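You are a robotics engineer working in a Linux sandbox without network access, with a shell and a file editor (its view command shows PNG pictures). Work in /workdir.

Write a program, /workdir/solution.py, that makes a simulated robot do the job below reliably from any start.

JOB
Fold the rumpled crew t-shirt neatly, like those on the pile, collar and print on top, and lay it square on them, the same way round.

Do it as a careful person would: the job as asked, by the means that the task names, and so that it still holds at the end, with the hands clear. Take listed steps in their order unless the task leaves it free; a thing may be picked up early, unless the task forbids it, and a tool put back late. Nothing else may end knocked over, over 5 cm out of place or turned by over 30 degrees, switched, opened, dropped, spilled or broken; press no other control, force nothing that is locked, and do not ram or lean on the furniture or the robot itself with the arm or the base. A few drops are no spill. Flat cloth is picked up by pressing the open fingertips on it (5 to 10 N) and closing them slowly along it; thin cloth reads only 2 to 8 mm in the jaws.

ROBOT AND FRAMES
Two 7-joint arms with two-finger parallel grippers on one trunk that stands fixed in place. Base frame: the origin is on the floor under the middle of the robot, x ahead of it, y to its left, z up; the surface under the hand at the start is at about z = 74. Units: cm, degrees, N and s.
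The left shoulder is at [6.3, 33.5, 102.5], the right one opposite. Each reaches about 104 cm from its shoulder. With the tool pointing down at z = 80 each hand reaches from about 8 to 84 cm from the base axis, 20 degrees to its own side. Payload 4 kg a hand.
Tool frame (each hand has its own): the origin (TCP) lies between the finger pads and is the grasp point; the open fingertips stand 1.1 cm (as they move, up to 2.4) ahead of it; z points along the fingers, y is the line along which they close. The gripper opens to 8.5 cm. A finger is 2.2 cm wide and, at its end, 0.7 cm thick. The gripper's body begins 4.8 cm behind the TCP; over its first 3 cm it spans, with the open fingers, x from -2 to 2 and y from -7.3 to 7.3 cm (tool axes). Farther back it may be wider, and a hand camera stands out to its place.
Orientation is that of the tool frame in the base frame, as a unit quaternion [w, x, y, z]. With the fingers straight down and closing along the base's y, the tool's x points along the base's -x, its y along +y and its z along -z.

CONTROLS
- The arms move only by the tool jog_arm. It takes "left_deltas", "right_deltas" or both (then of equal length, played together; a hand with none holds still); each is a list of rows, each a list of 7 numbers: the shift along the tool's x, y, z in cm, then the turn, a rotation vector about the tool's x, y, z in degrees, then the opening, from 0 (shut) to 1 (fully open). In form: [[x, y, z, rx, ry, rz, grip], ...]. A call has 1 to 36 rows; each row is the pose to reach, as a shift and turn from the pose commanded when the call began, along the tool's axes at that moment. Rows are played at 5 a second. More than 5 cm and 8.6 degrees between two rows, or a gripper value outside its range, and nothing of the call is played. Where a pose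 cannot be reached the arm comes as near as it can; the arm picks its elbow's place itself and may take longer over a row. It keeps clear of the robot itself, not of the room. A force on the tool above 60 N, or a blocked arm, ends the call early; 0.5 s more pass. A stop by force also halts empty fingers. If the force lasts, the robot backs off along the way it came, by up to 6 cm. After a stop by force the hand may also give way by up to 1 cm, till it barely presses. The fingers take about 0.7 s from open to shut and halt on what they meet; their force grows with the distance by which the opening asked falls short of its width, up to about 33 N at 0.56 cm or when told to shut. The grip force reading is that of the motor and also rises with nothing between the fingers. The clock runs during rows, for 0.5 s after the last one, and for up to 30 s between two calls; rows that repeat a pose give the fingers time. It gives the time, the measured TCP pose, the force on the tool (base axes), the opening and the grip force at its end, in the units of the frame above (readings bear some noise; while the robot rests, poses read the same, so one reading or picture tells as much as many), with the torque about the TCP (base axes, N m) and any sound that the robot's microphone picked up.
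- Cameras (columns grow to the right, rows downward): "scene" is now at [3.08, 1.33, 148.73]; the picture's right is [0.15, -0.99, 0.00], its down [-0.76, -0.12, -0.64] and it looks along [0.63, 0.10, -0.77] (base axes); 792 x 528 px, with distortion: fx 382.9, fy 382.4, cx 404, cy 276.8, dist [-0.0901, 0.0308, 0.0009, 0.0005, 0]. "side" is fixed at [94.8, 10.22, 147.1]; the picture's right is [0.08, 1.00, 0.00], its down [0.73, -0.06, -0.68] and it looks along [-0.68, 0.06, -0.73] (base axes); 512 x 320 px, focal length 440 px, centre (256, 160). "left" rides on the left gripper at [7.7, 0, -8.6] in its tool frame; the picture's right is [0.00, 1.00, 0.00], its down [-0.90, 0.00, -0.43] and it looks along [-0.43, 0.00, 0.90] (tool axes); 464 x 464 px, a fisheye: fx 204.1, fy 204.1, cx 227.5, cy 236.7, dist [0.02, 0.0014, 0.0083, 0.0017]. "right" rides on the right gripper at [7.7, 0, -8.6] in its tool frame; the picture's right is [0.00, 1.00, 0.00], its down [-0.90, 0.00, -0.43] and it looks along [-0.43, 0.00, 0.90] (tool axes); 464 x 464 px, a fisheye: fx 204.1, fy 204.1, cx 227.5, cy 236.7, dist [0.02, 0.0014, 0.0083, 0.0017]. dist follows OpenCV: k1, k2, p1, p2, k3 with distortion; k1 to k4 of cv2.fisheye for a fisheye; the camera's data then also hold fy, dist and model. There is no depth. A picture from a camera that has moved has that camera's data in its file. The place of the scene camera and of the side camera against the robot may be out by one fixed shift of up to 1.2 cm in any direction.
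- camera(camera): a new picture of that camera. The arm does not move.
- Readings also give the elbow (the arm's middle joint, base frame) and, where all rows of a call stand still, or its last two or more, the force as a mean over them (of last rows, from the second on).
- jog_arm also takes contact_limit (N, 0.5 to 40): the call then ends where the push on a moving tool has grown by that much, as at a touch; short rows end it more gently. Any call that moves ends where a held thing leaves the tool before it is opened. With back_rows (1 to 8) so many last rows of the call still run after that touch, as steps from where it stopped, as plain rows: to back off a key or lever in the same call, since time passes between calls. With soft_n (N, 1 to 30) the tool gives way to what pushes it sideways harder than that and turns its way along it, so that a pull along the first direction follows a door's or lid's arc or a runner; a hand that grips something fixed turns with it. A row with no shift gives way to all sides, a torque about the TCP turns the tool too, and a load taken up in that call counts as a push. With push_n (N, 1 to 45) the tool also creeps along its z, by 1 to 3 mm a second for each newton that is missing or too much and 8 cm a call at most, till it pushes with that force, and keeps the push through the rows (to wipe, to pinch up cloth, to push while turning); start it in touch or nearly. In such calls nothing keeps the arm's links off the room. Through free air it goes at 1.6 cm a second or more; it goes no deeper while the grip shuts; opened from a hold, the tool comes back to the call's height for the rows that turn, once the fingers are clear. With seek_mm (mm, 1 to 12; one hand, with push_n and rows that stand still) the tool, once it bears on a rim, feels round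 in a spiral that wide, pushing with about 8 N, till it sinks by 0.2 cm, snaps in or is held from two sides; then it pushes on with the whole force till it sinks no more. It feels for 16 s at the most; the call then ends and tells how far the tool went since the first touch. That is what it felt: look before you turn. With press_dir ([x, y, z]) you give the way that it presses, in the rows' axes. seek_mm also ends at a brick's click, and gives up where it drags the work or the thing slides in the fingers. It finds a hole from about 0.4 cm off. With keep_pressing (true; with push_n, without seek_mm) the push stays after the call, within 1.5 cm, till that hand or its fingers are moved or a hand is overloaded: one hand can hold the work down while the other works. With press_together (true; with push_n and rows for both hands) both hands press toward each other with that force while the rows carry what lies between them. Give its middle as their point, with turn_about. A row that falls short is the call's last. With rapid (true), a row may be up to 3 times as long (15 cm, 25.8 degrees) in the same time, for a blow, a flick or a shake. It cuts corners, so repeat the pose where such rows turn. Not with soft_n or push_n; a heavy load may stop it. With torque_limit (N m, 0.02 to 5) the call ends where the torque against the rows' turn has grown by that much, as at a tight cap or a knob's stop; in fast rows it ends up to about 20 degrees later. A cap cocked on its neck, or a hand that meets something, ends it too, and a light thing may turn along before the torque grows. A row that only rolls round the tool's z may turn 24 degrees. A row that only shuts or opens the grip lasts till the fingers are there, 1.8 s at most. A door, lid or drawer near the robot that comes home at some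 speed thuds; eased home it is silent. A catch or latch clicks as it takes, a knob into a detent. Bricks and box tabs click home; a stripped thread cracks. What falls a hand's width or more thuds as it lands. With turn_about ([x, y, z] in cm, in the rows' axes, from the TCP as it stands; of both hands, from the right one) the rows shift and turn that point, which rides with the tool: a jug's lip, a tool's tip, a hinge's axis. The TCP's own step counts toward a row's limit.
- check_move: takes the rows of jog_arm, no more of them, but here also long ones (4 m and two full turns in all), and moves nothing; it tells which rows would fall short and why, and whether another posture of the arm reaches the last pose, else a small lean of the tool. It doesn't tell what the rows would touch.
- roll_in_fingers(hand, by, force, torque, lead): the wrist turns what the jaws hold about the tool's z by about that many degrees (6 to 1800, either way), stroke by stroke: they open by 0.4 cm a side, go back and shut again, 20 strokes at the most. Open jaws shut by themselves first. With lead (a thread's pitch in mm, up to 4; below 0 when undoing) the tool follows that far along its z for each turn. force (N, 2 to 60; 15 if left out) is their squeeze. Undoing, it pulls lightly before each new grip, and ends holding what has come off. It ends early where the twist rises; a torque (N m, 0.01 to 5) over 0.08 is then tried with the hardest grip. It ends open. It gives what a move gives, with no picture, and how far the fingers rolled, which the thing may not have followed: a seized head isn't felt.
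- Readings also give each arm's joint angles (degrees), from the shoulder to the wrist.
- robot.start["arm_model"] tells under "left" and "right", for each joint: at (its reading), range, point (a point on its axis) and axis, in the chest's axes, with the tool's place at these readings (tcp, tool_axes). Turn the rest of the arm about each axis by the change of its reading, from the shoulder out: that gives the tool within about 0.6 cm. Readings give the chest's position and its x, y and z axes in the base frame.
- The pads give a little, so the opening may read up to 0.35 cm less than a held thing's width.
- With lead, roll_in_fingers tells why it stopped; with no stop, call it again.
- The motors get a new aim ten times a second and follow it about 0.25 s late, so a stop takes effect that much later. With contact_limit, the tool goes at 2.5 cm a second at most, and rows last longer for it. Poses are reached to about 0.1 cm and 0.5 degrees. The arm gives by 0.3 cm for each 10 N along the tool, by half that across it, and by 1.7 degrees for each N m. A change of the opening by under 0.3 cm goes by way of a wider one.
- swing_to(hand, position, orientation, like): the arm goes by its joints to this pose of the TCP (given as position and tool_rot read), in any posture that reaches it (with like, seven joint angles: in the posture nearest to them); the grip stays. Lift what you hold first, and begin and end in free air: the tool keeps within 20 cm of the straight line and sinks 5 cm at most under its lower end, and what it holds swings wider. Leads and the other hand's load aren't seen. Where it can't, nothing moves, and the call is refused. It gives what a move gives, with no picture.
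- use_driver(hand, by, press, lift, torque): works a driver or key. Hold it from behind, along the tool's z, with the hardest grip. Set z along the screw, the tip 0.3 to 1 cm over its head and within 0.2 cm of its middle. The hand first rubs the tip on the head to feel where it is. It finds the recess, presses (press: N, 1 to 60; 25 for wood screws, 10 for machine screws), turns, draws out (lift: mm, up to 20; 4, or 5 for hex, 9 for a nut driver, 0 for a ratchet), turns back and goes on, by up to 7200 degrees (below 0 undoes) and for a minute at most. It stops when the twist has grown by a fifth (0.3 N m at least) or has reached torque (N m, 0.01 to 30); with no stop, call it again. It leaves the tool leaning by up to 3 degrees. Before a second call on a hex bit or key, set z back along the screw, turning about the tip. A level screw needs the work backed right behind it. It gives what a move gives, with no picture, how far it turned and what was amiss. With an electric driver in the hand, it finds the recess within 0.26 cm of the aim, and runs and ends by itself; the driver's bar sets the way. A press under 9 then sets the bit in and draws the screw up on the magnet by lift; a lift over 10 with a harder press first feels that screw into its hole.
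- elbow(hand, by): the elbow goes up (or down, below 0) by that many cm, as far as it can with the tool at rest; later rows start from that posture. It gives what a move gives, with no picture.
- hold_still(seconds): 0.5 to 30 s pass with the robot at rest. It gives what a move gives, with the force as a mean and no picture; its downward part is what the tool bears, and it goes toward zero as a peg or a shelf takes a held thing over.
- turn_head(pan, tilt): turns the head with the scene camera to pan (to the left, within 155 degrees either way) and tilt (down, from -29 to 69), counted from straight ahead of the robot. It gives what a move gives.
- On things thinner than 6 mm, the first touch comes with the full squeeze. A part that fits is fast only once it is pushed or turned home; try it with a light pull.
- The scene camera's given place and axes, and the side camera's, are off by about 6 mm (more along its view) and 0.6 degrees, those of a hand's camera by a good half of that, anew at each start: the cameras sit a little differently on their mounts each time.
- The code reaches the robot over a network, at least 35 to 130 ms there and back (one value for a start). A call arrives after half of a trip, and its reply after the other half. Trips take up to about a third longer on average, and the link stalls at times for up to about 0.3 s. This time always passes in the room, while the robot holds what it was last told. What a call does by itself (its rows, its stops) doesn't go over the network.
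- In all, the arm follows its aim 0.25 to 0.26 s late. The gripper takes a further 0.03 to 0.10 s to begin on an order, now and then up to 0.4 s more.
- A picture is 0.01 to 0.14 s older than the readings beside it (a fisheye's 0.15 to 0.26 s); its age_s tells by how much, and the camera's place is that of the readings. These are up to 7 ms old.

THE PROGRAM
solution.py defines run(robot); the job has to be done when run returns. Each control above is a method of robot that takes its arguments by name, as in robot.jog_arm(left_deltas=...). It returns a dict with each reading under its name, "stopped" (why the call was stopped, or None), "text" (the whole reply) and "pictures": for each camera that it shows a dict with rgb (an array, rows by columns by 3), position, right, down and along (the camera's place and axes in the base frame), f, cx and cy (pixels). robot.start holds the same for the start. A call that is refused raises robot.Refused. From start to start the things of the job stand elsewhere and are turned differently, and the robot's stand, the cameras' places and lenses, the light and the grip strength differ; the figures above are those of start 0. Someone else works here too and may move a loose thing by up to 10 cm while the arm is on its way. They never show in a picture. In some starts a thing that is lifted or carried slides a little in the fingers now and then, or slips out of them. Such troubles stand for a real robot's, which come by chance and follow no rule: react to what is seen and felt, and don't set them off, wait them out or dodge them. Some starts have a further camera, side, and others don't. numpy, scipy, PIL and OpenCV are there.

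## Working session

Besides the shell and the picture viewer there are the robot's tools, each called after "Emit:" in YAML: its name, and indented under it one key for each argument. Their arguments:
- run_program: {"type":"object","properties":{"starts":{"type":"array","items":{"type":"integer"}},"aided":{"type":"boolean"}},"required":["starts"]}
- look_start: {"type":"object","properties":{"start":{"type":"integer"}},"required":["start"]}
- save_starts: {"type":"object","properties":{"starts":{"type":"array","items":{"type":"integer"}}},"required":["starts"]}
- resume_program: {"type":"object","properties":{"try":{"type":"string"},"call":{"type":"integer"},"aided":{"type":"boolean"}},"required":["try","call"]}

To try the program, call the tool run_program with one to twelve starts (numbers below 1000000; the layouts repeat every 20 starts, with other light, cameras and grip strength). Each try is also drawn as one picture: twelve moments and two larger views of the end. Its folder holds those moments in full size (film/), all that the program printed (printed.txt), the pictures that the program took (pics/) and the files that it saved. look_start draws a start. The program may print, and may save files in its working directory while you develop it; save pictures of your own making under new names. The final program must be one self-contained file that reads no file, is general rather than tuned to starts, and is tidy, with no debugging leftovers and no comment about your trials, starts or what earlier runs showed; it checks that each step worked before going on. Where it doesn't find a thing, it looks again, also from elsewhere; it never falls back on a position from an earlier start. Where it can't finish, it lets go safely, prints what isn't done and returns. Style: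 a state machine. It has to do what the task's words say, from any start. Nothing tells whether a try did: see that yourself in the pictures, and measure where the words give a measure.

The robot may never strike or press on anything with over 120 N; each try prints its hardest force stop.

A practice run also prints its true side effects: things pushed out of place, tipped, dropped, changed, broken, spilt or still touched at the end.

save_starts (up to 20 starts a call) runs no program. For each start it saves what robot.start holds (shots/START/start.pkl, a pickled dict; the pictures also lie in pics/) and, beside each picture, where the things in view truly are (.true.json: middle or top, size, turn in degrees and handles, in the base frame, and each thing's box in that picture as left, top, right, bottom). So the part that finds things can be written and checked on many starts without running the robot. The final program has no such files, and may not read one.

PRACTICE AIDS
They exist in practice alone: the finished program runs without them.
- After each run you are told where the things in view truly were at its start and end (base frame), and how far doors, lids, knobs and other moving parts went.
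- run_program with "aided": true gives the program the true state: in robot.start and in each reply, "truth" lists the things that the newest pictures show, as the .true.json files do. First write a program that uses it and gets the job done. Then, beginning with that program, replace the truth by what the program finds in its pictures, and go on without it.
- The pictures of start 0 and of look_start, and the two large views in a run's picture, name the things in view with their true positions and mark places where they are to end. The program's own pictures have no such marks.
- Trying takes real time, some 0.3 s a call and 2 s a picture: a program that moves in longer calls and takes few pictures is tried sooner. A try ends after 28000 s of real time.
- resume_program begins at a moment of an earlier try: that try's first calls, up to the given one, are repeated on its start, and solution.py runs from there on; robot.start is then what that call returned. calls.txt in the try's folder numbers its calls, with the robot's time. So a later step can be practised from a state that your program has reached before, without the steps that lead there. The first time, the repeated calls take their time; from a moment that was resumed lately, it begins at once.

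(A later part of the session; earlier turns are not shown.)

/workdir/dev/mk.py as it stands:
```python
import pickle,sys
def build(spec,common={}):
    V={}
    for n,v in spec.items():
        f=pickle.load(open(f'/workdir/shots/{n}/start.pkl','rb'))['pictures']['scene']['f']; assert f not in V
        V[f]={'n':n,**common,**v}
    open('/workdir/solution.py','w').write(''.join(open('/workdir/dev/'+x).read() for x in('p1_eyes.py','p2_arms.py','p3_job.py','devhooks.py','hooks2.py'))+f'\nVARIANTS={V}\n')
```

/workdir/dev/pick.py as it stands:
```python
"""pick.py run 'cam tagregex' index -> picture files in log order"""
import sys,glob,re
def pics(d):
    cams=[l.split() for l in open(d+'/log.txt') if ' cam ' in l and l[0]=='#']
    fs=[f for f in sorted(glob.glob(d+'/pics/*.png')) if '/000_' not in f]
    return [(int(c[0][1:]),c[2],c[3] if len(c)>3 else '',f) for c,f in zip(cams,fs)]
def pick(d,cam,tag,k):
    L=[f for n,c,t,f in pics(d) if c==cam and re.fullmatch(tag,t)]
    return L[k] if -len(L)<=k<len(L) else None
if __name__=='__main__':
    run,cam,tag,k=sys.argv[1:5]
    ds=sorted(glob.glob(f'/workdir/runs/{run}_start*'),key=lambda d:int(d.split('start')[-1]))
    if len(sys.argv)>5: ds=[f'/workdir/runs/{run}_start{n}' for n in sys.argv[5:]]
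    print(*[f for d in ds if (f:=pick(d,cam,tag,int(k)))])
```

```bash
cd /workdir/dev; cat p2_arms.py
```

```text
# ---------------------------------------------------------------- moving the arms

SHOULDER = {hand: np.array([6.0, 33.2 * SIDE[hand], 102.5]) for hand in HANDS}
WRIST_TO_TCP, WRIST_REACH = 31.0, 68.5
FINGERS_DOWN = Rotation.from_quat([0, 1, 0, 0])
FULL_GAP, TIP_AHEAD, TIP_HALF_WIDTH, HOVER = 8.5, 2.4, 1.1, 15.0
ELBOW_LIMIT_Y, WRIST_LIMIT_Y = 45.0, 47.0


class Trouble(Exception):
    """A step did not work out."""


def at(xy, z):
    return np.array([xy[0], xy[1], z], float)


def leaned(lean):
    """The turn that tips downward fingers toward the level vector lean, by its length in degrees."""
    return Rotation.from_rotvec([lean[1], -lean[0], 0], degrees=True)


def reach_lean(hand, position):
    """The least outward lean with which the arm comfortably reaches a place."""
    offset = np.asarray(position) - SHOULDER[hand]
    distance = np.linalg.norm(offset)
    corner = (distance ** 2 + WRIST_TO_TCP ** 2 - WRIST_REACH ** 2) / (2 * WRIST_TO_TCP * distance)
    lean = np.degrees(np.arctan2(np.hypot(*offset[:2]), -offset[2]) - np.arccos(np.clip(corner, -1, 0.96)))
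    return max(0.0, lean, 1.35 * (position[2] - 112)) * unit(offset[:2])


class Pose:
    """A hand's place, its yaw (at 180 the camera is on the far side), finger gap and lean.

    What is left out stays as it is; a lean left out follows from the reach.
    """

    def __init__(self, position=None, yaw=None, gap=None, lean=None):
        self.position, self.yaw, self.gap, self.lean = position, yaw, gap, lean

    def after(self, old, hand):
        position = old.position if self.position is None else np.asarray(self.position, float)
        lean = old.lean if self.position is None else reach_lean(hand, position)
        return Pose(position, old.yaw if self.yaw is None else self.yaw, old.gap if self.gap is None else self.gap,
                    lean if self.lean is None else np.asarray(self.lean, float))

    def rotation(self):
        return leaned(self.lean) * Rotation.from_euler("z", self.yaw, degrees=True) * FINGERS_DOWN

    def raised(self, by):
        """The same pose, drawn back along the fingers."""
        return Pose(self.position - by * self.rotation().apply([0, 0, 1]), self.yaw, self.gap, self.lean)

    def blend(self, goal, share, hand):
        position = self.position + share * (goal.position - self.position)
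        extra = [pose.lean - reach_lean(hand, pose.position) for pose in (self, goal)]
        return Pose(position, self.yaw + share * (goal.yaw - self.yaw), goal.gap,
                    reach_lean(hand, position) + (1 - share) * extra[0] + share * extra[1])


def touch_pose(hand, point, yaw, gap, least_lean=0, level=TABLE_Z):
    """A pose with both fingertips on a surface, as near to this yaw as the reach and the wall allow."""
    for change in sorted(range(-90, 91, 10), key=abs):
        square = toward(yaw + change)
        square *= np.sign(square @ (point - SHOULDER[hand][:2]))
        for angle in range(least_lean, 39, 2):
            sin, cos = np.sin(np.radians(angle)), np.cos(np.radians(angle))
            pose = Pose(at(point - 1.2 * sin * square, level + TIP_AHEAD * cos + TIP_HALF_WIDTH * sin),
                        yaw + change, gap, angle * square)
            if pose.raised(WRIST_TO_TCP + HOVER).position[1] > max(point[1], WRIST_LIMIT_Y) + 0.1:
                break
            if np.linalg.norm(pose.raised(WRIST_TO_TCP).position - SHOULDER[hand]) <= WRIST_REACH + angle / 15:
                return pose
    raise Trouble("the cloth is out of reach")


def nearest_yaw(closing, usual):
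    """Of the two yaws that close the fingers along this heading, the one nearer to the usual one."""
    return (closing - usual) % 180 + usual - 90


class Arms:
    """Straight moves of one or both hands, and pinching cloth."""

    def __init__(self, robot):
        self.robot, self.reading = robot, robot.start
        self.gap, self.yaw = dict.fromkeys(HANDS, FULL_GAP), dict.fromkeys(HANDS, 180.0)

    def take(self, reading):
        self.reading = reading
        return reading

    def position(self, hand):
        return np.array(self.reading[hand + "_position"], float)

    def rotation(self, hand):
        return Rotation.from_quat(np.roll(self.reading[hand + "_tool_rot"], -1))

    def force(self, hand):
        return np.array(self.reading[hand + "_ft_force"], float)

    def pull(self, angle=0):
        """The tension between the hands, when the line between them faces this heading."""
        return (self.force("right") - self.force("left"))[:2] @ toward(angle + 90) / 2

    def pose(self, hand):
        fingers = self.rotation(hand).apply([0, 0, 1])
        lean = np.degrees(np.arccos(np.clip(-fingers[2], -1, 1))) * unit(fingers[:2])
        yaw = heading((leaned(lean).inv() * self.rotation(hand)).apply([-1, 0, 0]))
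        return Pose(self.position(hand), (yaw - self.yaw[hand] + 180) % 360 + self.yaw[hand] - 180, self.gap[hand], lean)

    def above(self, hand, z):
        """The pose straight above the hand that is at least so high."""
        return Pose(at(self.position(hand), max(z, self.position(hand)[2])))

    def holds(self, hand):
        return self.gap[hand] == 0 and self.reading[hand + "_finger_gap"] > 0.08

    def swing(self, hand, pose, posture):
        pose = pose.after(self.pose(hand), hand)
        self.take(self.robot.swing_to(hand=hand, position=pose.position.tolist(), like=posture,
                                      orientation=np.roll(pose.rotation().as_quat(), 1).tolist()))
        self.yaw[hand] = pose.yaw

    def move(self, *legs, step=4.5):
        """Play legs like {"left": Pose(...)} one after another."""
        hands = [hand for hand in HANDS if any(hand in leg for leg in legs)]
        now, path = {hand: self.pose(hand) for hand in hands}, []
        for leg in legs:
            goal = {hand: leg.get(hand, Pose()).after(now[hand], hand) for hand in hands}
            path += self.steps(now, goal, step)
            now = goal
        for first in range(0, len(path), 36):
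            batch = path[first:first + 36]
            rows = {hand + "_deltas": [self.row(hand, poses[hand]) for poses in batch] for hand in hands}
            self.jog(**rows)
            for hand, pose in batch[-1].items():
                self.gap[hand], self.yaw[hand] = pose.gap, pose.yaw
                if np.linalg.norm(pose.position - self.position(hand)) > 4:
                    raise Trouble(f"the {hand} hand fell short of its goal")

    def jog(self, **arguments):
        if self.take(self.robot.jog_arm(**arguments))["stopped"]:
            raise Trouble(self.reading["stopped"])

    @staticmethod
    def steps(start, goal, step):
        """Poses from start to goal, spaced so that no row shifts or turns too far."""
        marks, effort = np.linspace(0, 1, 31), np.full(30, 1e-6)
        for hand in start:
            poses = [start[hand].blend(goal[hand], share, hand) for share in marks]
            shifts = np.linalg.norm(np.diff([pose.position for pose in poses], axis=0), axis=1)
            turns = Rotation.concatenate([pose.rotation() for pose in poses])
            effort = np.maximum.reduce([effort, shifts / step, np.degrees((turns[:-1].inv() * turns[1:]).magnitude()) / 7.5])
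        total = np.r_[0, np.cumsum(effort)]
        shares = np.interp(np.linspace(0, total[-1], int(np.ceil(total[-1])) + 1)[1:], total, marks)
        return [{hand: start[hand].blend(goal[hand], share, hand) for hand in start} for share in shares]

    def row(self, hand, pose):
        back = self.rotation(hand).inv()
        return [*back.apply(pose.position - self.position(hand)).tolist(),
                *(back * pose.rotation()).as_rotvec(degrees=True).tolist(), float(pose.gap) / FULL_GAP]

    def tuck_elbow(self):
        """Keep the left elbow up and away from the wall."""
        if self.reading["left_elbow"][1] > ELBOW_LIMIT_Y:
            self.take(self.robot.elbow(hand="left", by=15))

    def hover(self, poses):
        self.move({hand: pose.raised(HOVER) for hand, pose in poses.items()})
        self.tuck_elbow()

    def push(self, poses, force, openings):
        """Keep up a push along the fingers while they go through these shares of their gap."""
        self.jog(push_n=force, **{
            hand + "_deltas": [[0, 0, 0, 0, 0, 0, share * pose.gap / FULL_GAP] for share in openings]
            for hand, pose in poses.items()})

    def press(self, poses, force):
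        """Set the open fingertips on the cloth and press on it."""
        self.move({hand: pose.raised(1) for hand, pose in poses.items()})
        for _ in range(4):
            self.push(poses, force, [1, 1, 1])
            if all(self.force(hand)[2] > 0.6 * force for hand in poses):
                break

    def pinch(self, poses, force=7):
        """Press the open fingertips on the cloth and close them along it."""
        self.press(poses, force)
        self.gap.update(dict.fromkeys(poses, 0.0))
        self.push(poses, force, [1, 0])
        self.check_hold(*poses)

    def check_hold(self, *hands):
        for hand in hands:
            if not self.holds(hand):
                raise Trouble(f"the {hand} hand is empty")

    def release(self, *hands, gap=4.0):
        """Open the fingers and draw them back."""
        opened = {hand: Pose(gap=gap) for hand in hands}
        poses = {hand: self.pose(hand) for hand in hands}
        self.move(opened, opened, {hand: Pose(pose.raised(7 if pose.position[2] < 100 else 0).position, lean=pose.lean)
                                   for hand, pose in poses.items()})


class Line:
    """The line of cloth between both hands. It faces a heading, with the left hand on its left.

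    yaws are the hands' yaws at heading 0, and splay adds to their leans. With left_outward set,
    the left fingers point away from the line's middle by that angle, and lean across it to reach.
    """

    def __init__(self, arms, yaws, stretch):
        left, right = (arms.pose(hand).raised(-TIP_AHEAD).position for hand in HANDS)
        self.arms, self.yaws = arms, yaws
        self.span, self.centre = np.linalg.norm(left - right) + stretch, (left + right) / 2
        self.angle = (heading(left - right) + 90) % 360 - 180
        self.splay, self.left_outward = dict.fromkeys(HANDS, np.zeros(2)), None

    def lean(self, hand, tips, angle, tilt):
        if hand == "right" or self.left_outward is None:
            return reach_lean(hand, tips) + tilt * toward(angle) + self.splay[hand]
        for more in range(0, 70, 2):
            lean = self.left_outward * toward(angle + 90) + (tilt - more) * toward(angle)
            wrist = Pose(tips, 0, None, lean).raised(TIP_AHEAD + WRIST_TO_TCP).position
            if np.linalg.norm(wrist - SHOULDER[hand]) <= WRIST_REACH + more / 25:
                break
        return lean

    def leg(self, centre, angle, tilt=0):
        """Both poses for a place of the line, with the fingers tilted toward its heading."""
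        ends = {hand: centre + SIDE[hand] * at(self.span / 2 * toward(angle + 90), 0) for hand in HANDS}
        return {hand: Pose(tips, self.yaws[hand] + angle, None, self.lean(hand, tips, angle, tilt)).raised(TIP_AHEAD)
                for hand, tips in ends.items()}

    def carry(self, centre, angle):
        count = int(abs(angle - self.angle) / 20) + 1
        self.arms.move(*[self.leg(self.centre + share * (centre - self.centre), self.angle + share * (angle - self.angle))
                         for share in np.arange(1, count + 1) / count])
        self.centre, self.angle = np.array(centre, float), angle
        self.arms.check_hold(*HANDS)

    def lift(self, z):
        self.carry(at(self.centre, z), self.angle)

    def tighten(self, force):
        """Draw the hands apart in small steps till the line pulls with this force."""
        for _ in range(8):
            self.arms.move(*6 * [self.leg(self.centre, self.angle)])
            if self.arms.pull(self.angle) > force:
                break
            self.span += 0.7

    def lay(self, origin, path, step=3.0):
        """Follow a path of (ahead, up, tilt) from an origin, in the upright plane along the heading."""
        self.arms.move(*[self.leg(origin + at(ahead * toward(self.angle), up), self.angle, tilt)
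                         for ahead, up, tilt in path], step=step)
```

```bash
cd /workdir/dev; cat p3_job.py
```

```text
# ---------------------------------------------------------------- the job

PARK = {"left": Pose((48, 40, 124), 180), "right": Pose((50, -37, 120), 180)}
POSTURE = {"left": [-12, 8, -3, 68, 0, 100, 0], "right": [-50, 22, -45, 70, 15, 95, -10]}
INWARD_YAW = {"left": 270, "right": 90}
LEFT_REACH = (GRID[..., 0] > 32) & (GRID[..., 1] < 49) & (np.linalg.norm(GRID - SHOULDER["left"][:2], axis=-1) < 88)
MOST_SPREADS, MOST_TROUBLES = 15, 16

SHOULDER_U, SHOULDER_PULL = 22.0, 1.0
FOLD_CENTRE, FOLD_ANGLE = np.array([58.0, 17.0, TABLE_Z]), 40.0
FOLD_PATH = [(-19, 63, 0), (-14, 55, 0), (10, 45, 0), (17, 30, 0), (15, 26, 0), (-9.5, 5, 0), (-11.5, 1.5, 0)]
SIDE_U, SIDE_GAP, SIDE_INSET, ALL_LAYERS = 14.5, 7.5, 2.0, 0.39
PILE_PATH = [(7, 52, 0), (5, 47, 0), (-15.8, 29, 0), (-13.8, 26, 0), (8.2, 7, -30), (11.7, 2.5, -30)]
PAT_SPOTS = [(11, 14), (-11, 14), (-11, -9), (11, -9)]


class Job:
    """A state machine: every state does one step and returns the next state, or None at the end."""

    def __init__(self, robot):
        self.robot, self.arms = robot, Arms(robot)
        self.cast = {name: View.cast_of(picture) for name, picture in robot.start["pictures"].items()}
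        self.pile = self.scene = self.shape = self.plan = None
        self.corner_side = self.corner_yaw = None
        self.ready = self.fresh_corner = self.draped = self.on_pile = False
        self.spreads = self.troubles = 0

    def run(self):
        state = self.get_ready
        while state:
            print(state.__name__.replace("_", " "))
            try:
                state = state()
            except (Trouble, self.robot.Refused) as trouble:
                print("  trouble:", trouble)
                self.troubles += 1
                if state == self.give_up:
                    return
                state = self.recover if self.troubles <= MOST_TROUBLES else self.give_up

    # ---- shared steps

    def look(self, camera):
        return View(self.robot.camera(camera=camera)["pictures"][camera], self.cast[camera])

    def see_shirt(self, camera, z=TABLE_Z + 0.3):
        return Shape(self.look(camera), self.pile, z)

    def park(self):
        """Take both hands up and aside. The left arm comes back from the right by its joints, clear of the wall."""
        arms, self.ready = self.arms, False
        left = arms.pose("left")
        if left.position[1] < 0:
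            arms.move({"left": Pose(at(left.position, max(100, left.position[2])), lean=left.lean), "right": PARK["right"]})
            arms.swing("left", PARK["left"], POSTURE["left"])
        arms.move(PARK)
        for hand in HANDS:
            if np.abs(np.subtract(arms.reading[hand + "_joint angles"], POSTURE[hand])[:3]).max() > 55:
                arms.swing(hand, PARK[hand], POSTURE[hand])
        arms.tuck_elbow()
        self.ready = True

    def locate_pile(self):
        """Look for the pile with the right hand's camera; if it has not been seen yet, also from elsewhere."""
        self.pile = find_stack(self.look("right")) or self.pile
        for shift in ((6, 12, 6), (-6, -6, 6), (10, -6, 0)):
            if self.pile is None:
                self.arms.move({"right": Pose(np.add(PARK["right"].position, shift))})
                self.pile = find_stack(self.look("right"))
        if self.pile is None:
            raise Trouble("the pile is not in sight")

    def pinch_tip(self, hand, point, direction, yaw):
        """Pinch a corner of the cloth, after a close look at it."""
        self.arms.hover({hand: touch_pose(hand, point, yaw, 4.0)})
        tip = self.see_shirt(hand, TABLE_Z + 1).tip_near(point, direction)
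        if tip is None:
            raise Trouble("the corner is not where it was seen")
        self.arms.pinch({hand: touch_pose(hand, tip - 1.4 * direction, yaw, 4.0)})

    def aim(self, grips, gap):
        """Bring both hands over their (point, yaw, least lean) and correct the points by a close look."""
        self.arms.hover({hand: touch_pose(hand, point, yaw, gap, lean) for hand, (point, yaw, lean) in grips.items()})
        drifts = {hand: self.see_shirt(hand).drift_from(self.shape, grips[hand][0]) for hand in HANDS}
        if all(drift is None for drift in drifts.values()):
            raise Trouble("the shirt is not where it was seen")
        return {hand: touch_pose(hand, point + drifts[OTHER[hand] if drifts[hand] is None else hand], yaw, gap, lean)
                for hand, (point, yaw, lean) in grips.items()}

    def trail_onto_table(self, hand):
        """Lift the shirt clear by one hand and lay it out long, so that a corner points to the right."""
        arms, left = self.arms, hand == "left"
        arms.move({hand: arms.above(hand, 105)})
        arms.move({hand: Pose((54, -10, 140), 180)})
        arms.tuck_elbow()
        self.corner_side, self.draped, self.on_pile = toward(-90), False, False
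        arms.move({hand: Pose((54, 10 if left else 0, 149))}, {hand: Pose((60, 42 if left else 25, 84))})
        arms.release(hand)

    # ---- states

    def get_ready(self):
        for hand in HANDS:
            self.arms.swing(hand, PARK[hand], POSTURE[hand])
        self.arms.take(self.robot.turn_head(pan=3, tilt=46))
        return self.survey

    def survey(self):
        """See how far the shirt has got, and choose the next step."""
        self.park()
        if not self.on_pile:
            self.locate_pile()
        self.scene = self.look("scene")
        self.shape = Shape(self.scene, self.pile)
        if area(self.shape.mask & LEFT_REACH) < 150:
            if self.on_pile:
                return self.inspect
            self.shape = max((self.see_shirt(hand) for hand in HANDS), key=lambda shape: area(shape.mask))
            if area(self.shape.mask & LEFT_REACH) < 150:
                raise Trouble("the shirt is not in sight")
        self.on_pile = False
        self.plan = self.side_fold_plan()
        if self.plan:
            return self.fold_sides_onto_pile
        self.plan = self.shoulder_plan()
        if self.plan:
            return self.fold_in_half
        return self.take_corner if self.spreads < MOST_SPREADS else self.give_up

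    def take_corner(self):
        """Pinch a corner of the shirt with the left hand."""
        point, direction = self.choose_corner()
        # The hand turns the corner till it points to the left, so that it is not twisted.
        turn = (210 - heading(direction)) % 360 - 120
        self.pinch_tip("left", point, direction, np.clip(180 - turn, 15, 300))
        self.corner_yaw = np.clip(self.arms.pose("left").yaw + turn, 150, 210)
        self.corner_side, self.draped, self.fresh_corner = None, False, True
        return self.spread

    def spread(self):
        """Let the opposite corner trail out, take it too, pull the shirt taut and drape it over the table."""
        arms, yaws = self.arms, {"left": self.corner_yaw, "right": 180}
        self.spreads += 1
        arms.move({"left": arms.above("left", 95)},
                  {"left": Pose((52, 12, 150), yaws["left"]), "right": Pose(gap=4)}, {"left": Pose((60, 43, 119))})
        arms.check_hold("left")

        shape = self.see_shirt("scene")
        trail = shape.cloth_near([52, 0], 28)
        if len(trail) < 30:
            raise Trouble("the shirt does not hang by a corner")
        point = trail[np.argmin(trail[:, 1])]
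        direction = unit(unit(point - shape.cloth_near(point, 6).mean(0)) + toward(-90))
        self.pinch_tip("right", point, direction, nearest_yaw(heading(direction), 200))

        def across(span, x=46, z=126):
            return {hand: Pose((x, min(12, 45 - span / 2) + SIDE[hand] * span / 2, z), yaws[hand]) for hand in HANDS}

        span = np.linalg.norm(arms.position("left") - arms.position("right"))
        arms.move({"right": arms.above("right", 90)}, across(span))
        while arms.pull() < 2.2 and span < 76:
            arms.check_hold(*HANDS)
            span += np.clip(66 - span, 3.5, 6)
            arms.move(across(span))
        span -= 0.8 * max(0.0, arms.pull() - 1.2)
        arms.tuck_elbow()
        self.draped, self.fresh_corner = True, False
        arms.move(across(span, 40, 124), across(span, 82, 85), across(span, 88, 77.5))
        arms.release(*HANDS, gap=5)
        return self.survey

    def fold_in_half(self):
        """Lift the shirt by its shoulders, lay the lower half down and fold the upper half back over it."""
        self.arms.pinch(self.aim(self.plan, 3.5))
        self.corner_side, self.draped = None, False
        line = Line(self.arms, {"left": 260, "right": 100}, stretch=-0.5)
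        line.lift(98)
        line.carry(at((56, 14), 137), 0)
        line.tighten(SHOULDER_PULL)
        ahead, up, _ = FOLD_PATH[0]
        line.carry(FOLD_CENTRE + at(ahead * toward(FOLD_ANGLE), up), FOLD_ANGLE)
        self.corner_side = toward(FOLD_ANGLE + 90)
        line.lay(FOLD_CENTRE, FOLD_PATH[1:], step=3.2)
        self.arms.release(*HANDS, gap=3.5)
        return self.survey

    def fold_sides_onto_pile(self):
        """Lift the shirt along one side fold, so that this side hangs behind; lay the other side down first."""
        arms = self.arms
        grips, off_middle = self.plan
        arms.pinch(self.aim(grips, SIDE_GAP), force=9)
        if min(arms.reading[hand + "_finger_gap"] for hand in HANDS) < ALL_LAYERS:
            raise Trouble("the pinch missed the lower layers")
        line = Line(arms, {"left": 90, "right": 95}, stretch=1.0)
        line.splay["right"] = 15 * toward(50)
        line.lift(96)
        # The left hand turns its end backward, so that the folded edge cannot curl over the print.
        line.yaws["left"], line.splay = 72, {"left": 12 * toward(-90), "right": 8 * toward(90)}
        line.carry(at((58, 12), 128), 10)
        before, now = find_stack(self.scene), find_stack(self.look("scene"))
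        if before and now and np.linalg.norm(now.origin - before.origin) > 1.5:
            self.pile = Frame(self.pile.origin + now.origin - before.origin, self.pile.angle + now.angle - before.angle)
        origin, angle = at(self.pile.world([0, off_middle - 0.6]), PILE_Z), self.pile.angle - 90
        self.corner_side, self.on_pile = None, True
        line.carry(at((54, -4), 131), 70)
        line.left_outward = 3
        ahead, up, _ = PILE_PATH[0]
        line.carry(origin + at(ahead * toward(angle), up), angle)
        arms.take(self.robot.hold_still(seconds=1.0))
        line.lay(origin, PILE_PATH[1:])
        arms.release(*HANDS, gap=3.5)
        return self.pat_flat

    def pat_flat(self):
        """Press the corners of the folded shirt down."""
        self.park()
        for spot in PAT_SPOTS:
            pose = touch_pose("right", self.pile.world(spot), 180, 3.0, level=PILE_Z + 0.5)
            self.arms.move({"right": pose.raised(9)})
            self.arms.press({"right": pose}, force=6)
            self.arms.move({"right": pose.raised(9)})
        return self.inspect

    def inspect(self):
        """Check the shirt on the pile from straight above."""
        self.arms.move({"right": Pose(at(self.pile.origin - [9, 0], 120))})
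        flaw = packet_flaw(self.look("right"), self.pile)
        self.park()
        if flaw is None:
            print("done: the shirt is folded and lies square on the pile")
            return None
        print("  flaw:", flaw)
        return self.give_up if flaw == MISSING or self.spreads > MOST_SPREADS - 5 else self.take_off_pile

    def take_off_pile(self):
        """Pinch the shirt's top layers and bring it back to the table."""
        spot = [(-7, 3), (7, 3), (0, 9), (0, -4)][self.troubles % 4]
        pose = {"right": touch_pose("right", self.pile.world(spot), 180, 6.0, level=PILE_Z + 1.0)}
        self.arms.hover(pose)
        self.arms.pinch(pose)
        self.trail_onto_table("right")
        return self.survey

    def recover(self):
        """Put down whatever is still held, and start again from a fresh look; a good corner gets a second try."""
        arms = self.arms
        again, self.fresh_corner = self.fresh_corner and arms.holds("left"), False
        if again:
            arms.release("right")
            arms.move({"right": PARK["right"]})
            return self.spread
        aloft = [hand for hand in HANDS if arms.holds(hand) and arms.position(hand)[2] > TABLE_Z + 14][:1]
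        free = [hand for hand in HANDS if hand not in aloft]
        arms.release(*free)
        if aloft:
            arms.move({hand: PARK[hand] for hand in free})
            self.trail_onto_table(aloft[0])
        return self.survey if self.ready else self.get_ready

    def give_up(self):
        print("NOT DONE: the shirt is not folded and lying square on the pile")
        self.arms.release(*HANDS)
        self.park()

    # ---- reading the shirt's state

    def choose_corner(self):
        """A corner for the left hand to take, and the direction in which it points."""
        mask, side = self.shape.mask, self.corner_side
        if self.draped:
            # Hung from the sleeve that lies at the far left it falls print up; else take the free sleeve.
            print_left = area(self.shape.print) > 5 and GRID[self.shape.print][:, 1].mean() > GRID[mask][:, 1].mean()
            side = toward(55 if print_left else 180)
        if side is None:
            views = [self.look(camera) for camera in ("scene", *HANDS)]
            foot, crown = (np.all([Shape(view, self.pile, TABLE_Z + z).mask for view in views], axis=0) for z in (0.3, 7))
            mask = foot if area(foot) > 0.4 * area(mask) else mask
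            middle = GRID[crown if area(crown) > 30 else mask].mean(0)
        cloth = GRID[mask & LEFT_REACH]
        if not len(cloth):
            raise Trouble("the shirt is out of reach")
        if side is None:
            point = cloth[np.argmax(np.linalg.norm(cloth - middle, axis=1))]
            return point, unit(point - middle)
        point = cloth[np.argmax(cloth @ side)]
        return point, unit(unit(point - self.shape.cloth_near(point, 6).mean(0)) + side)

    def shoulder_plan(self):
        """Where to pinch the shoulders, if the shirt lies open with its print up; else None."""
        shape = self.shape
        if area(shape.mask) < 1400 or area(shape.print) < 0.15 * PRINT_AREA:
            return None
        frame, misfit = find_collar(shape)
        if misfit > 0.55 or not -100 < frame.angle < 45:
            return None
        if np.linalg.norm(frame.local(GRID[shape.print].mean(0)) - [0, PRINT_V]) > 6:
            return None
        grips = {}
        for hand in HANDS:
            inward = frame.angle - SIDE[hand] * 26
            seam = shape.edge_near(frame.world([SIDE[hand] * SHOULDER_U, collar_line(SHOULDER_U)]), toward(inward))
            if seam is None:
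                return None
            grips[hand] = (seam + 1.2 * toward(inward), INWARD_YAW[hand] + inward, 0)
        return grips

    def side_fold_plan(self):
        """Where to pinch a side fold and how far that is off the shirt's middle, if it lies folded in half."""
        fold = find_fold(self.shape, FOLD_ANGLE)
        if fold is None:
            return None
        frame, length = fold
        if abs(length - PILE_SIZE[1]) > 5 or abs(frame.angle - FOLD_ANGLE) > 15 or area(self.shape.mask) < 1550:
            return None
        if min(shoulder_creases(self.shape.creases, frame)) > 0.26:
            return None
        first, last = max(8.0, 2 * length - SHIRT_LENGTH + 4), length - SIDE_INSET
        grips = {"left": (frame.world([-SIDE_U, last]), frame.angle, 0),
                 "right": (frame.world([-SIDE_U, first]), frame.angle + 12, 20)}
        return grips, (first + last - length) / 2


def run(robot):
    Job(robot).run()
```

```bash
cd /workdir/dev; cat t17.py; cat surv.py; cat meas.py; ls /workdir; ls /workdir/runs 2>/dev/null | head -30
```

```text
import sys,glob
exec(open('p1_eyes.py').read()); exec(open('p2_arms.py').read()); exec(open('p3_job.py').read())
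from cam import load
from pick import pick,pics
for d in sorted(sum([glob.glob(f'/workdir/runs/{r}_start*') for r in sys.argv[1:]],[])):
    P=pics(d); V=lambda f,c:View(load(f[:-4]),View.cast_of(load(d+'/pics/000_'+c)))
    pile=find_stack(V(pick(d,'right','locate_pile.*',0),'right')); J=Job.__new__(Job); out=[]
    for i,(n,c,t,f) in enumerate(P):
        if c=='scene' and t=='survey':
            J.shape=Shape(V(f,c),pile); nxt=P[i+1][2] if i+1<len(P) else ''
            was='side' if 'fold_sides' in nxt else 'half' if 'fold_in_half' in nxt else '-'
            now='side' if J.side_fold_plan() else 'half' if J.shoulder_plan() else '-'
            out.append(was+('%d'%area(J.shape.mask) if was=='side' else '') if was==now else f'!!{was}>{now}')
        if c=='right' and t.startswith('inspect'): out.append(packet_flaw(V(f,c),pile))
    print(d[-11:],*out)
"""surv.py run start... : all survey views with the chosen corner"""
import sys,re
from pick import *
from cam import *
def rows(run,n):
    d=f'/workdir/runs/{run}_start{n}'; L=open(d+'/log.txt').read().split('\n'); P={k:f for k,c,t,f in pics(d)}; ims=[]
    for i,l in enumerate(L):
        if re.match(r'#\d+ cam scene survey',l):
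            k=int(l.split()[0][1:]); x0,x1,y0,y1,s=28,100,-38,56,2.1
            im=top(load(P[k][:-4]),74.3,x0,x1,y0,y1,s); im=np.clip(im*(170/np.percentile(im,85)),0,255).astype('u1')
            px=lambda p:(int((y1-p[1])*s),int((x1-p[0])*s))
            own=[m for m in L[:i] if ' own ' in m]
            if own:
                o=eval(re.search(r'own (\[\[.*?\]\])',own[-1])[1]); nk=eval(re.search(r'neck (\[.*?\])',own[-1])[1])
                for p,t in zip(o+[nk],'hHsSn'): cv2.putText(im,t,tuple(np.add(px(p),(-4,4)).tolist()),0,.42,(0,255,0),1)
            for m in L[i+1:]:
                if 'cam scene' in m and 'choose' not in m: break
                if m.startswith('tip'):
                    p=eval(re.findall(r'\[.*?\]',m)[-1]); cv2.circle(im,px(p),6,(255,0,0),1); break
            cv2.putText(im,f'{n}#{k}',(2,im.shape[0]-4),0,.4,(255,255,0),1); ims.append(im)
    while len(ims)%8: ims.append(ims[0]*0)
    return [np.hstack(ims[i:i+8]) for i in range(0,len(ims),8)]
Image.fromarray(np.vstack([r for n in sys.argv[2:] for r in rows(sys.argv[1],n)])).save('/tmp/a.png')
"""meas.py run [starts]: packets in pile coordinates -> /tmp/a.png"""
import sys,glob
exec(open('p1_eyes.py').read())
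from cam import load
from pick import pick
from PIL import Image
def rect(v,F,z,s=7):
    U,V=np.meshgrid(np.arange(-21*s,21*s)/s,np.arange(-24*s,24*s)/s)
    P=np.dstack([F.world(np.dstack([U,V])),np.full(U.shape,z)]); c,r,_=v.project(P)
    im=cv2.remap(v.cam['rgb'],c,r,cv2.INTER_LINEAR).astype('f4'); im=np.clip(im*150/np.percentile(im,85),0,255).astype('u1')
    cv2.rectangle(im,(int(7.5*s),int(6.75*s)),(int(34.5*s),int(41.25*s)),(255,60,60),1); return im
if __name__=='__main__':
  run=sys.argv[1]; ds=sorted(glob.glob(f'/workdir/runs/{run}_start*'),key=lambda d:int(d.split('start')[-1]))
  if sys.argv[2:]: ds=[f'/workdir/runs/{run}_start{n}' for n in sys.argv[2:]]
  ims=[]
  for d in ds:
    cast=View.cast_of(load(d+'/pics/000_right'))
    v0=View(load(sorted(glob.glob(d+'/pics/*_right.png'))[1][:-4]),cast); F=find_stack(v0)
    if not ims: ims.append(rect(v0,F,PILE_Z))
    f=sorted(glob.glob(d+'/pics/*_right.png'))[-1]
    v=View(load(f[:-4]),cast); cloth,orange=v.chart(81.)[:2]
    B=[b for b in blobs(cloth,400) if (b&orange).any()]
    if not B: continue
    uv=F.local(GRID[B[0]]); mid=uv[np.abs(uv[:,1])<12]; c=uv[np.abs(uv[:,0])<9]
    print(d.split('start')[-1],'u',np.percentile(mid[:,0],[.7,99.3]).round(1),'v',np.percentile(c[:,1],[.7,99.3]).round(1),'box',uv.min(0).round(1),uv.max(0).round(1),'print',F.local(GRID[B[0]&orange].mean(0)).round(1),round(area(B[0]&orange)),'area',round(area(B[0])))
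    im=rect(v,F,81.); cv2.putText(im,d.split('start')[-1],(4,16),0,.55,(255,255,0),2); ims.append(im)
  while len(ims)%5: ims.append(ims[0]*0)
  Image.fromarray(np.vstack([np.hstack(ims[i:i+5]) for i in range(0,len(ims),5)])).save('/tmp/a.png')
dev
pics
runs
shots
solution.py
start0
003_start0
004_start0
004_start3
004_start5
005_start0
005_start1
005_start10
005_start11
005_start2
005_start3
005_start4
005_start5
005_start6
005_start7
005_start8
005_start9
006_start0
006_start1
006_start10
006_start11
006_start2
006_start3
006_start4
006_start5
006_start6
006_start7
006_start8
006_start9
007_start0
007_start1
```

```bash
cd /workdir/dev; timeout 550 python3 meas.py 012 2>&1 | tail -30
```

```text
2 u [-13.3  15.9] v [-16.6  16.6] box [-13.9 -17.9] [16.9 17. ] print [-0.3 -0.2] 49 area 963
4 u [-14.1  14.8] v [-16.2  16.4] box [-15.1 -17.4] [15.4 16.7] print [-0.8 -0.2] 49 area 945
6 u [-12.3  13. ] v [-15.6  16.3] box [-12.7 -16.6] [13.3 16.6] print [0.3 0.9] 48 area 812
7 u [-14.7  13.3] v [-15.   16.5] box [-15.4 -15.9] [14.1 17.9] print [-1.4  1.4] 48 area 877
9 u [-14.7  13.5] v [-15.2  16.3] box [-15.2 -16.2] [13.9 16.6] print [-1.4  0.7] 50 area 893
11 u [-12.5  12.5] v [-15.6  16.1] box [-12.9 -16.5] [12.8 16.3] print [0.  0.8] 44 area 800
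12 u [-14.8  14.2] v [-15.8  16.4] box [-15.5 -16.9] [14.7 16.8] print [-1.2  0. ] 48 area 942
15 u [-13.8  14.7] v [-15.1  17.4] box [-14.3 -15.9] [15.5 17.9] print [-0.5 -0.2] 50 area 923
17 u [-14.3  14.4] v [-16.   16.5] box [-14.9 -17.1] [14.8 16.9] print [-0.3 -0. ] 50 area 940
18 u [-14.4  13.4] v [-15.2  17.2] box [-15.1 -16. ] [13.8 17.7] print [-0.1  0.1] 51 area 917
19 u [-13.7  14.8] v [-16.   16.8] box [-14.2 -17.5] [15.  17.5] print [-0.7 -0. ] 49 area 946
77010 u [-14.8  14.8] v [-16.4  16.8] box [-15.3 -18. ] [15.5 17.2] print [-0.6 -0.3] 53 area 981
```

View /tmp/a.png

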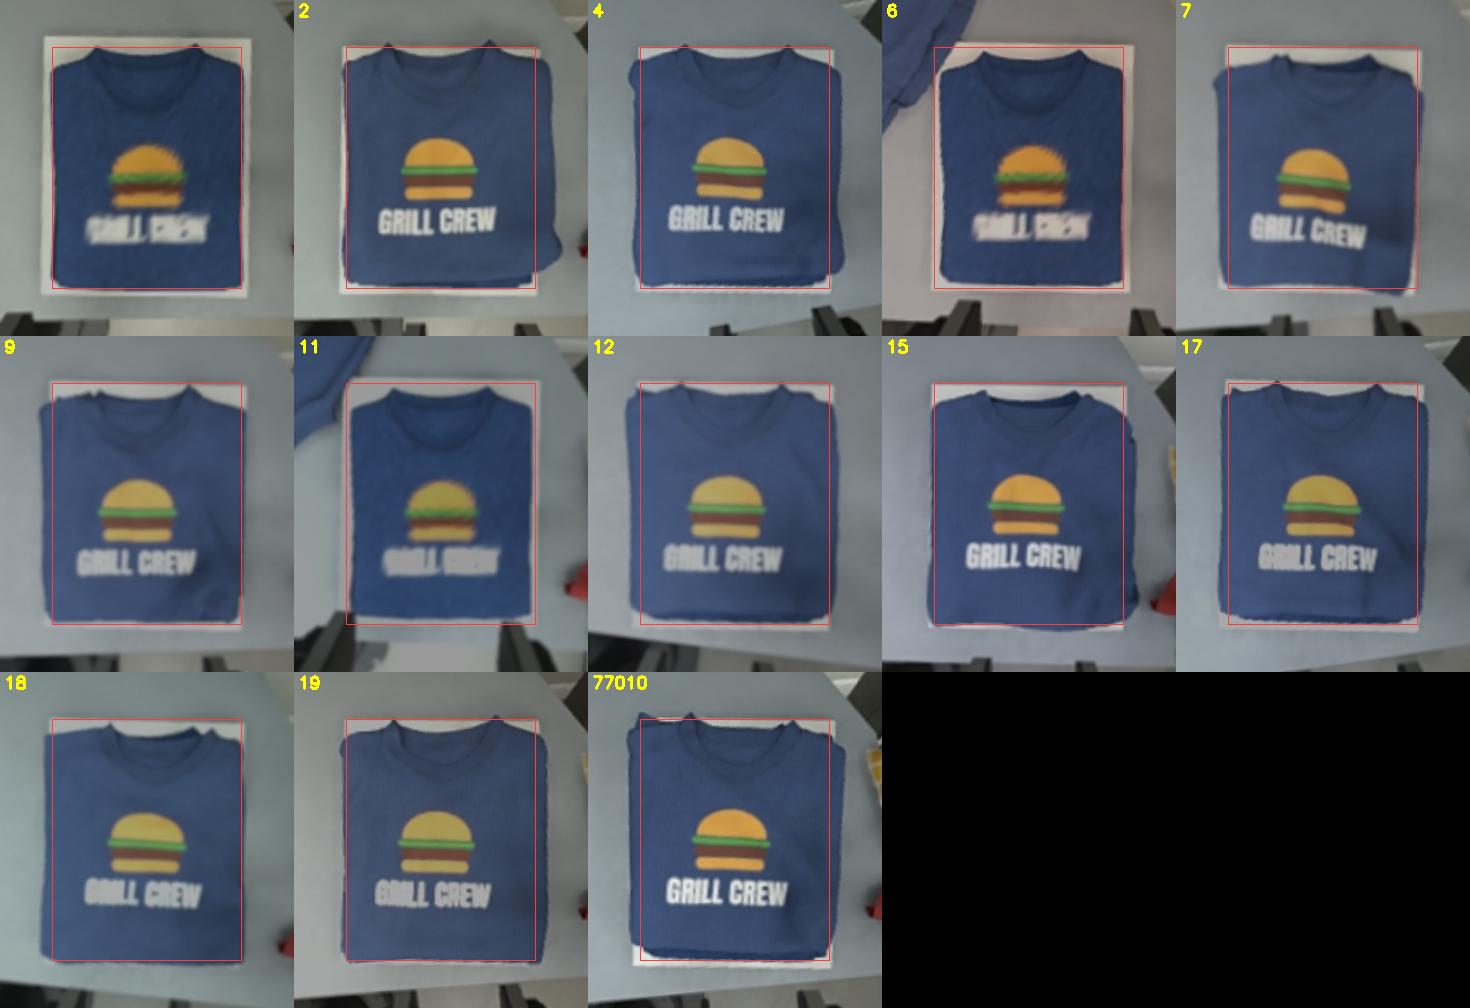

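```bash
cd /workdir/dev; timeout 550 python3 t17.py 012 2>&1 | tail -30
```

```text
012_start11 - half - - - - - - - - - - - - -
012_start12 - half side1734 None
012_start15 - !!->half - - - - - - half side1757 None
012_start17 - half side1794 - - - - - - !!->half !!->half half side1717 None
012_start18 - !!->half half side1799 None
012_start19 - half side1687 None
/012_start2 - half side1790 None
/012_start4 - !!->half - - - - half side1762 None
/012_start6 - !!->half half half half half half - - !!->half - - - - - - - - - - -
/012_start7 - half side1723 None
_start77010 - half side1885 None
/012_start9 - - - !!->half !!->half !!->half half side1746 None
```

```bash
cd /workdir/dev; timeout 550 python3 surv.py 012 6 11 2>&1 | tail -30
```

```text
(no output)
```

View /tmp/a.png

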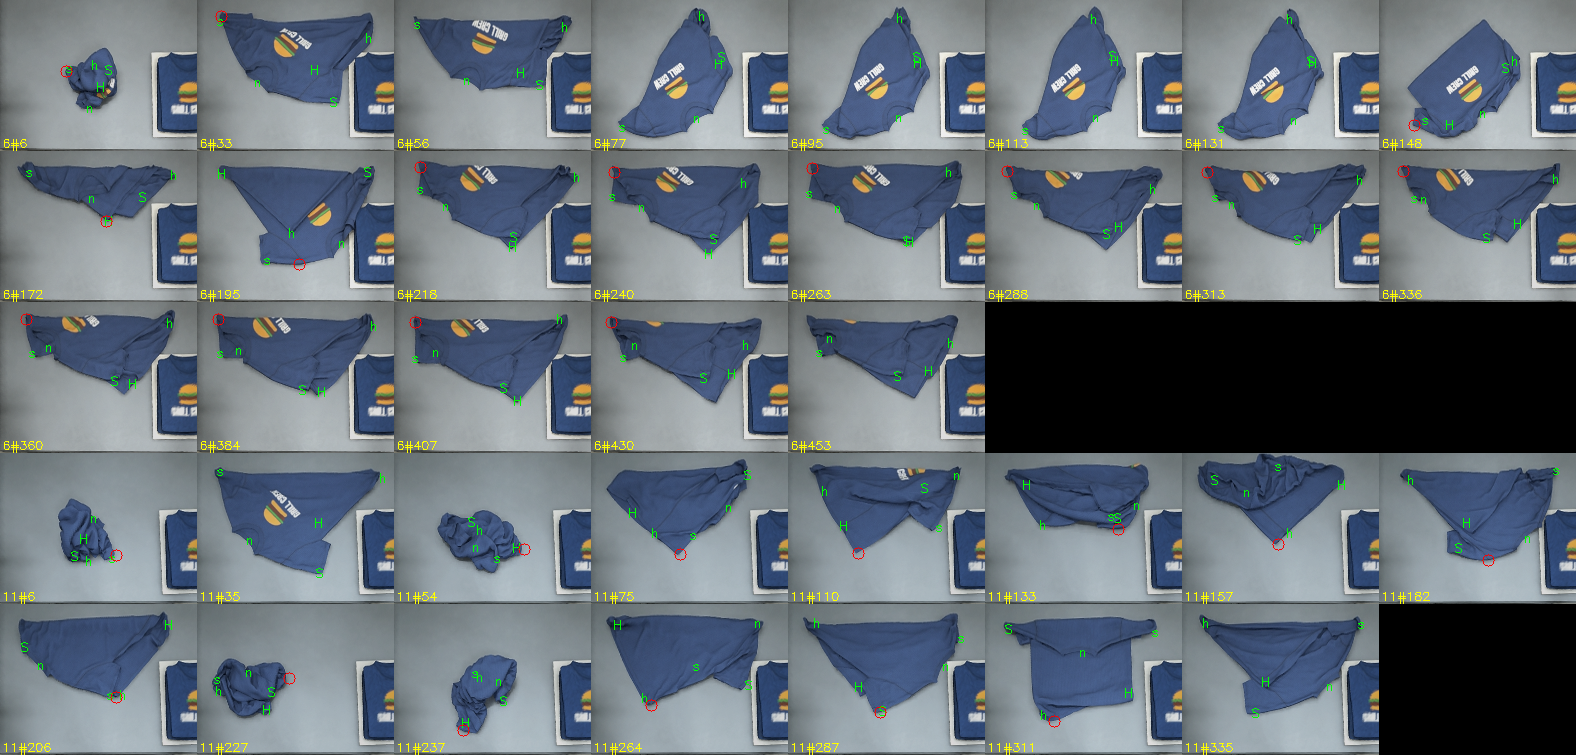

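```bash
cd /workdir/dev; timeout 550 python3 surv.py 012 4 9 15 17 18 2>&1 | tail -30; cat mk12.py; cat hooks2.py
```

```text
from mk import build
build({2:dict(SLIP='right'),7:dict(SLIP='right'),9:dict(SLIP='left'),11:dict(DROP=(['left'],0)),17:dict(DROP=(['left','right'],70))},{})


def print(*a): _print(*a); log('>>',*a)
def _wrap(owner,name,after):
    f=getattr(owner,name) if owner else globals()[name]
    def g(*a,**k):
        r=f(*a,**k)
        try: after(r,*a)
        except Exception: log(traceback.format_exc())
        return r
    g.__name__=name
    if owner: setattr(owner,name,g)
    else: globals()[name]=g
def _snap(robot,*cams):
    for c in cams:
        if c in robot.start['pictures']: robot.camera(camera=c)
_wrap(None,'find_collar',lambda r,sh,*a:log('collar',r[0].origin,r[0].angle,r[1],'area',area(sh.mask),'print',area(sh.print),r[0].local(GRID[sh.print].mean(0))))
_wrap(None,'find_fold',lambda r,sh,*a:r and log('fold',r[0].origin,r[0].angle,r[1],'area',area(sh.mask),'print',area(sh.print)))
_wrap(None,'find_stack',lambda r,*a:r and log('pile',float(r.origin[0]),float(r.origin[1]),0,0,r.angle))
_wrap(Shape,'drift_from',lambda r,*a:log('drift',r))
_wrap(Shape,'tip_near',lambda r,s,p,d,*a:log('tip',p,r,heading(d)))
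FORCE_FLAW=0; DROP=None
_flaw0=packet_flaw
def packet_flaw(v,p):
    global FORCE_FLAW
    r=_flaw0(v,p); log('flaw',r)
    if FORCE_FLAW: FORCE_FLAW-=1; return 'forced'
    return r
_carry0=Line.carry
def _carry(s,c,a):
    global DROP
    _carry0(s,c,a)
    if DROP and DROP[1]==a:
        hs=DROP[0]; DROP=None; s.arms.move(*[{h:Pose(gap=3) for h in hs}]*2); raise Trouble('injected drop')
Line.carry=_carry
_wrap(Job,'inspect',lambda r,s:_snap(s.robot,'scene'))
SLIP=None
_pull0=Arms.pull
def _pull(s,*a):
    global SLIP
    if SLIP and not a:
        h=SLIP; SLIP=None; s.move(*[{h:Pose(gap=3)}]*2); raise Trouble('injected slip')
    return _pull0(s,*a)
Arms.pull=_pull
_wrap(Arms,'pull',lambda r,*a:log('pull',float(r)))
_wrap(None,'shoulder_creases',lambda r,*a:log('creases',np.array(r,float)))
def run(robot):
    V=VARIANTS.get(robot.start['pictures']['scene']['f'],{}); log(V); globals().update(V)
    try: Job(Logged(robot)).run()
    except Exception: log(traceback.format_exc()); _print('crash')
```

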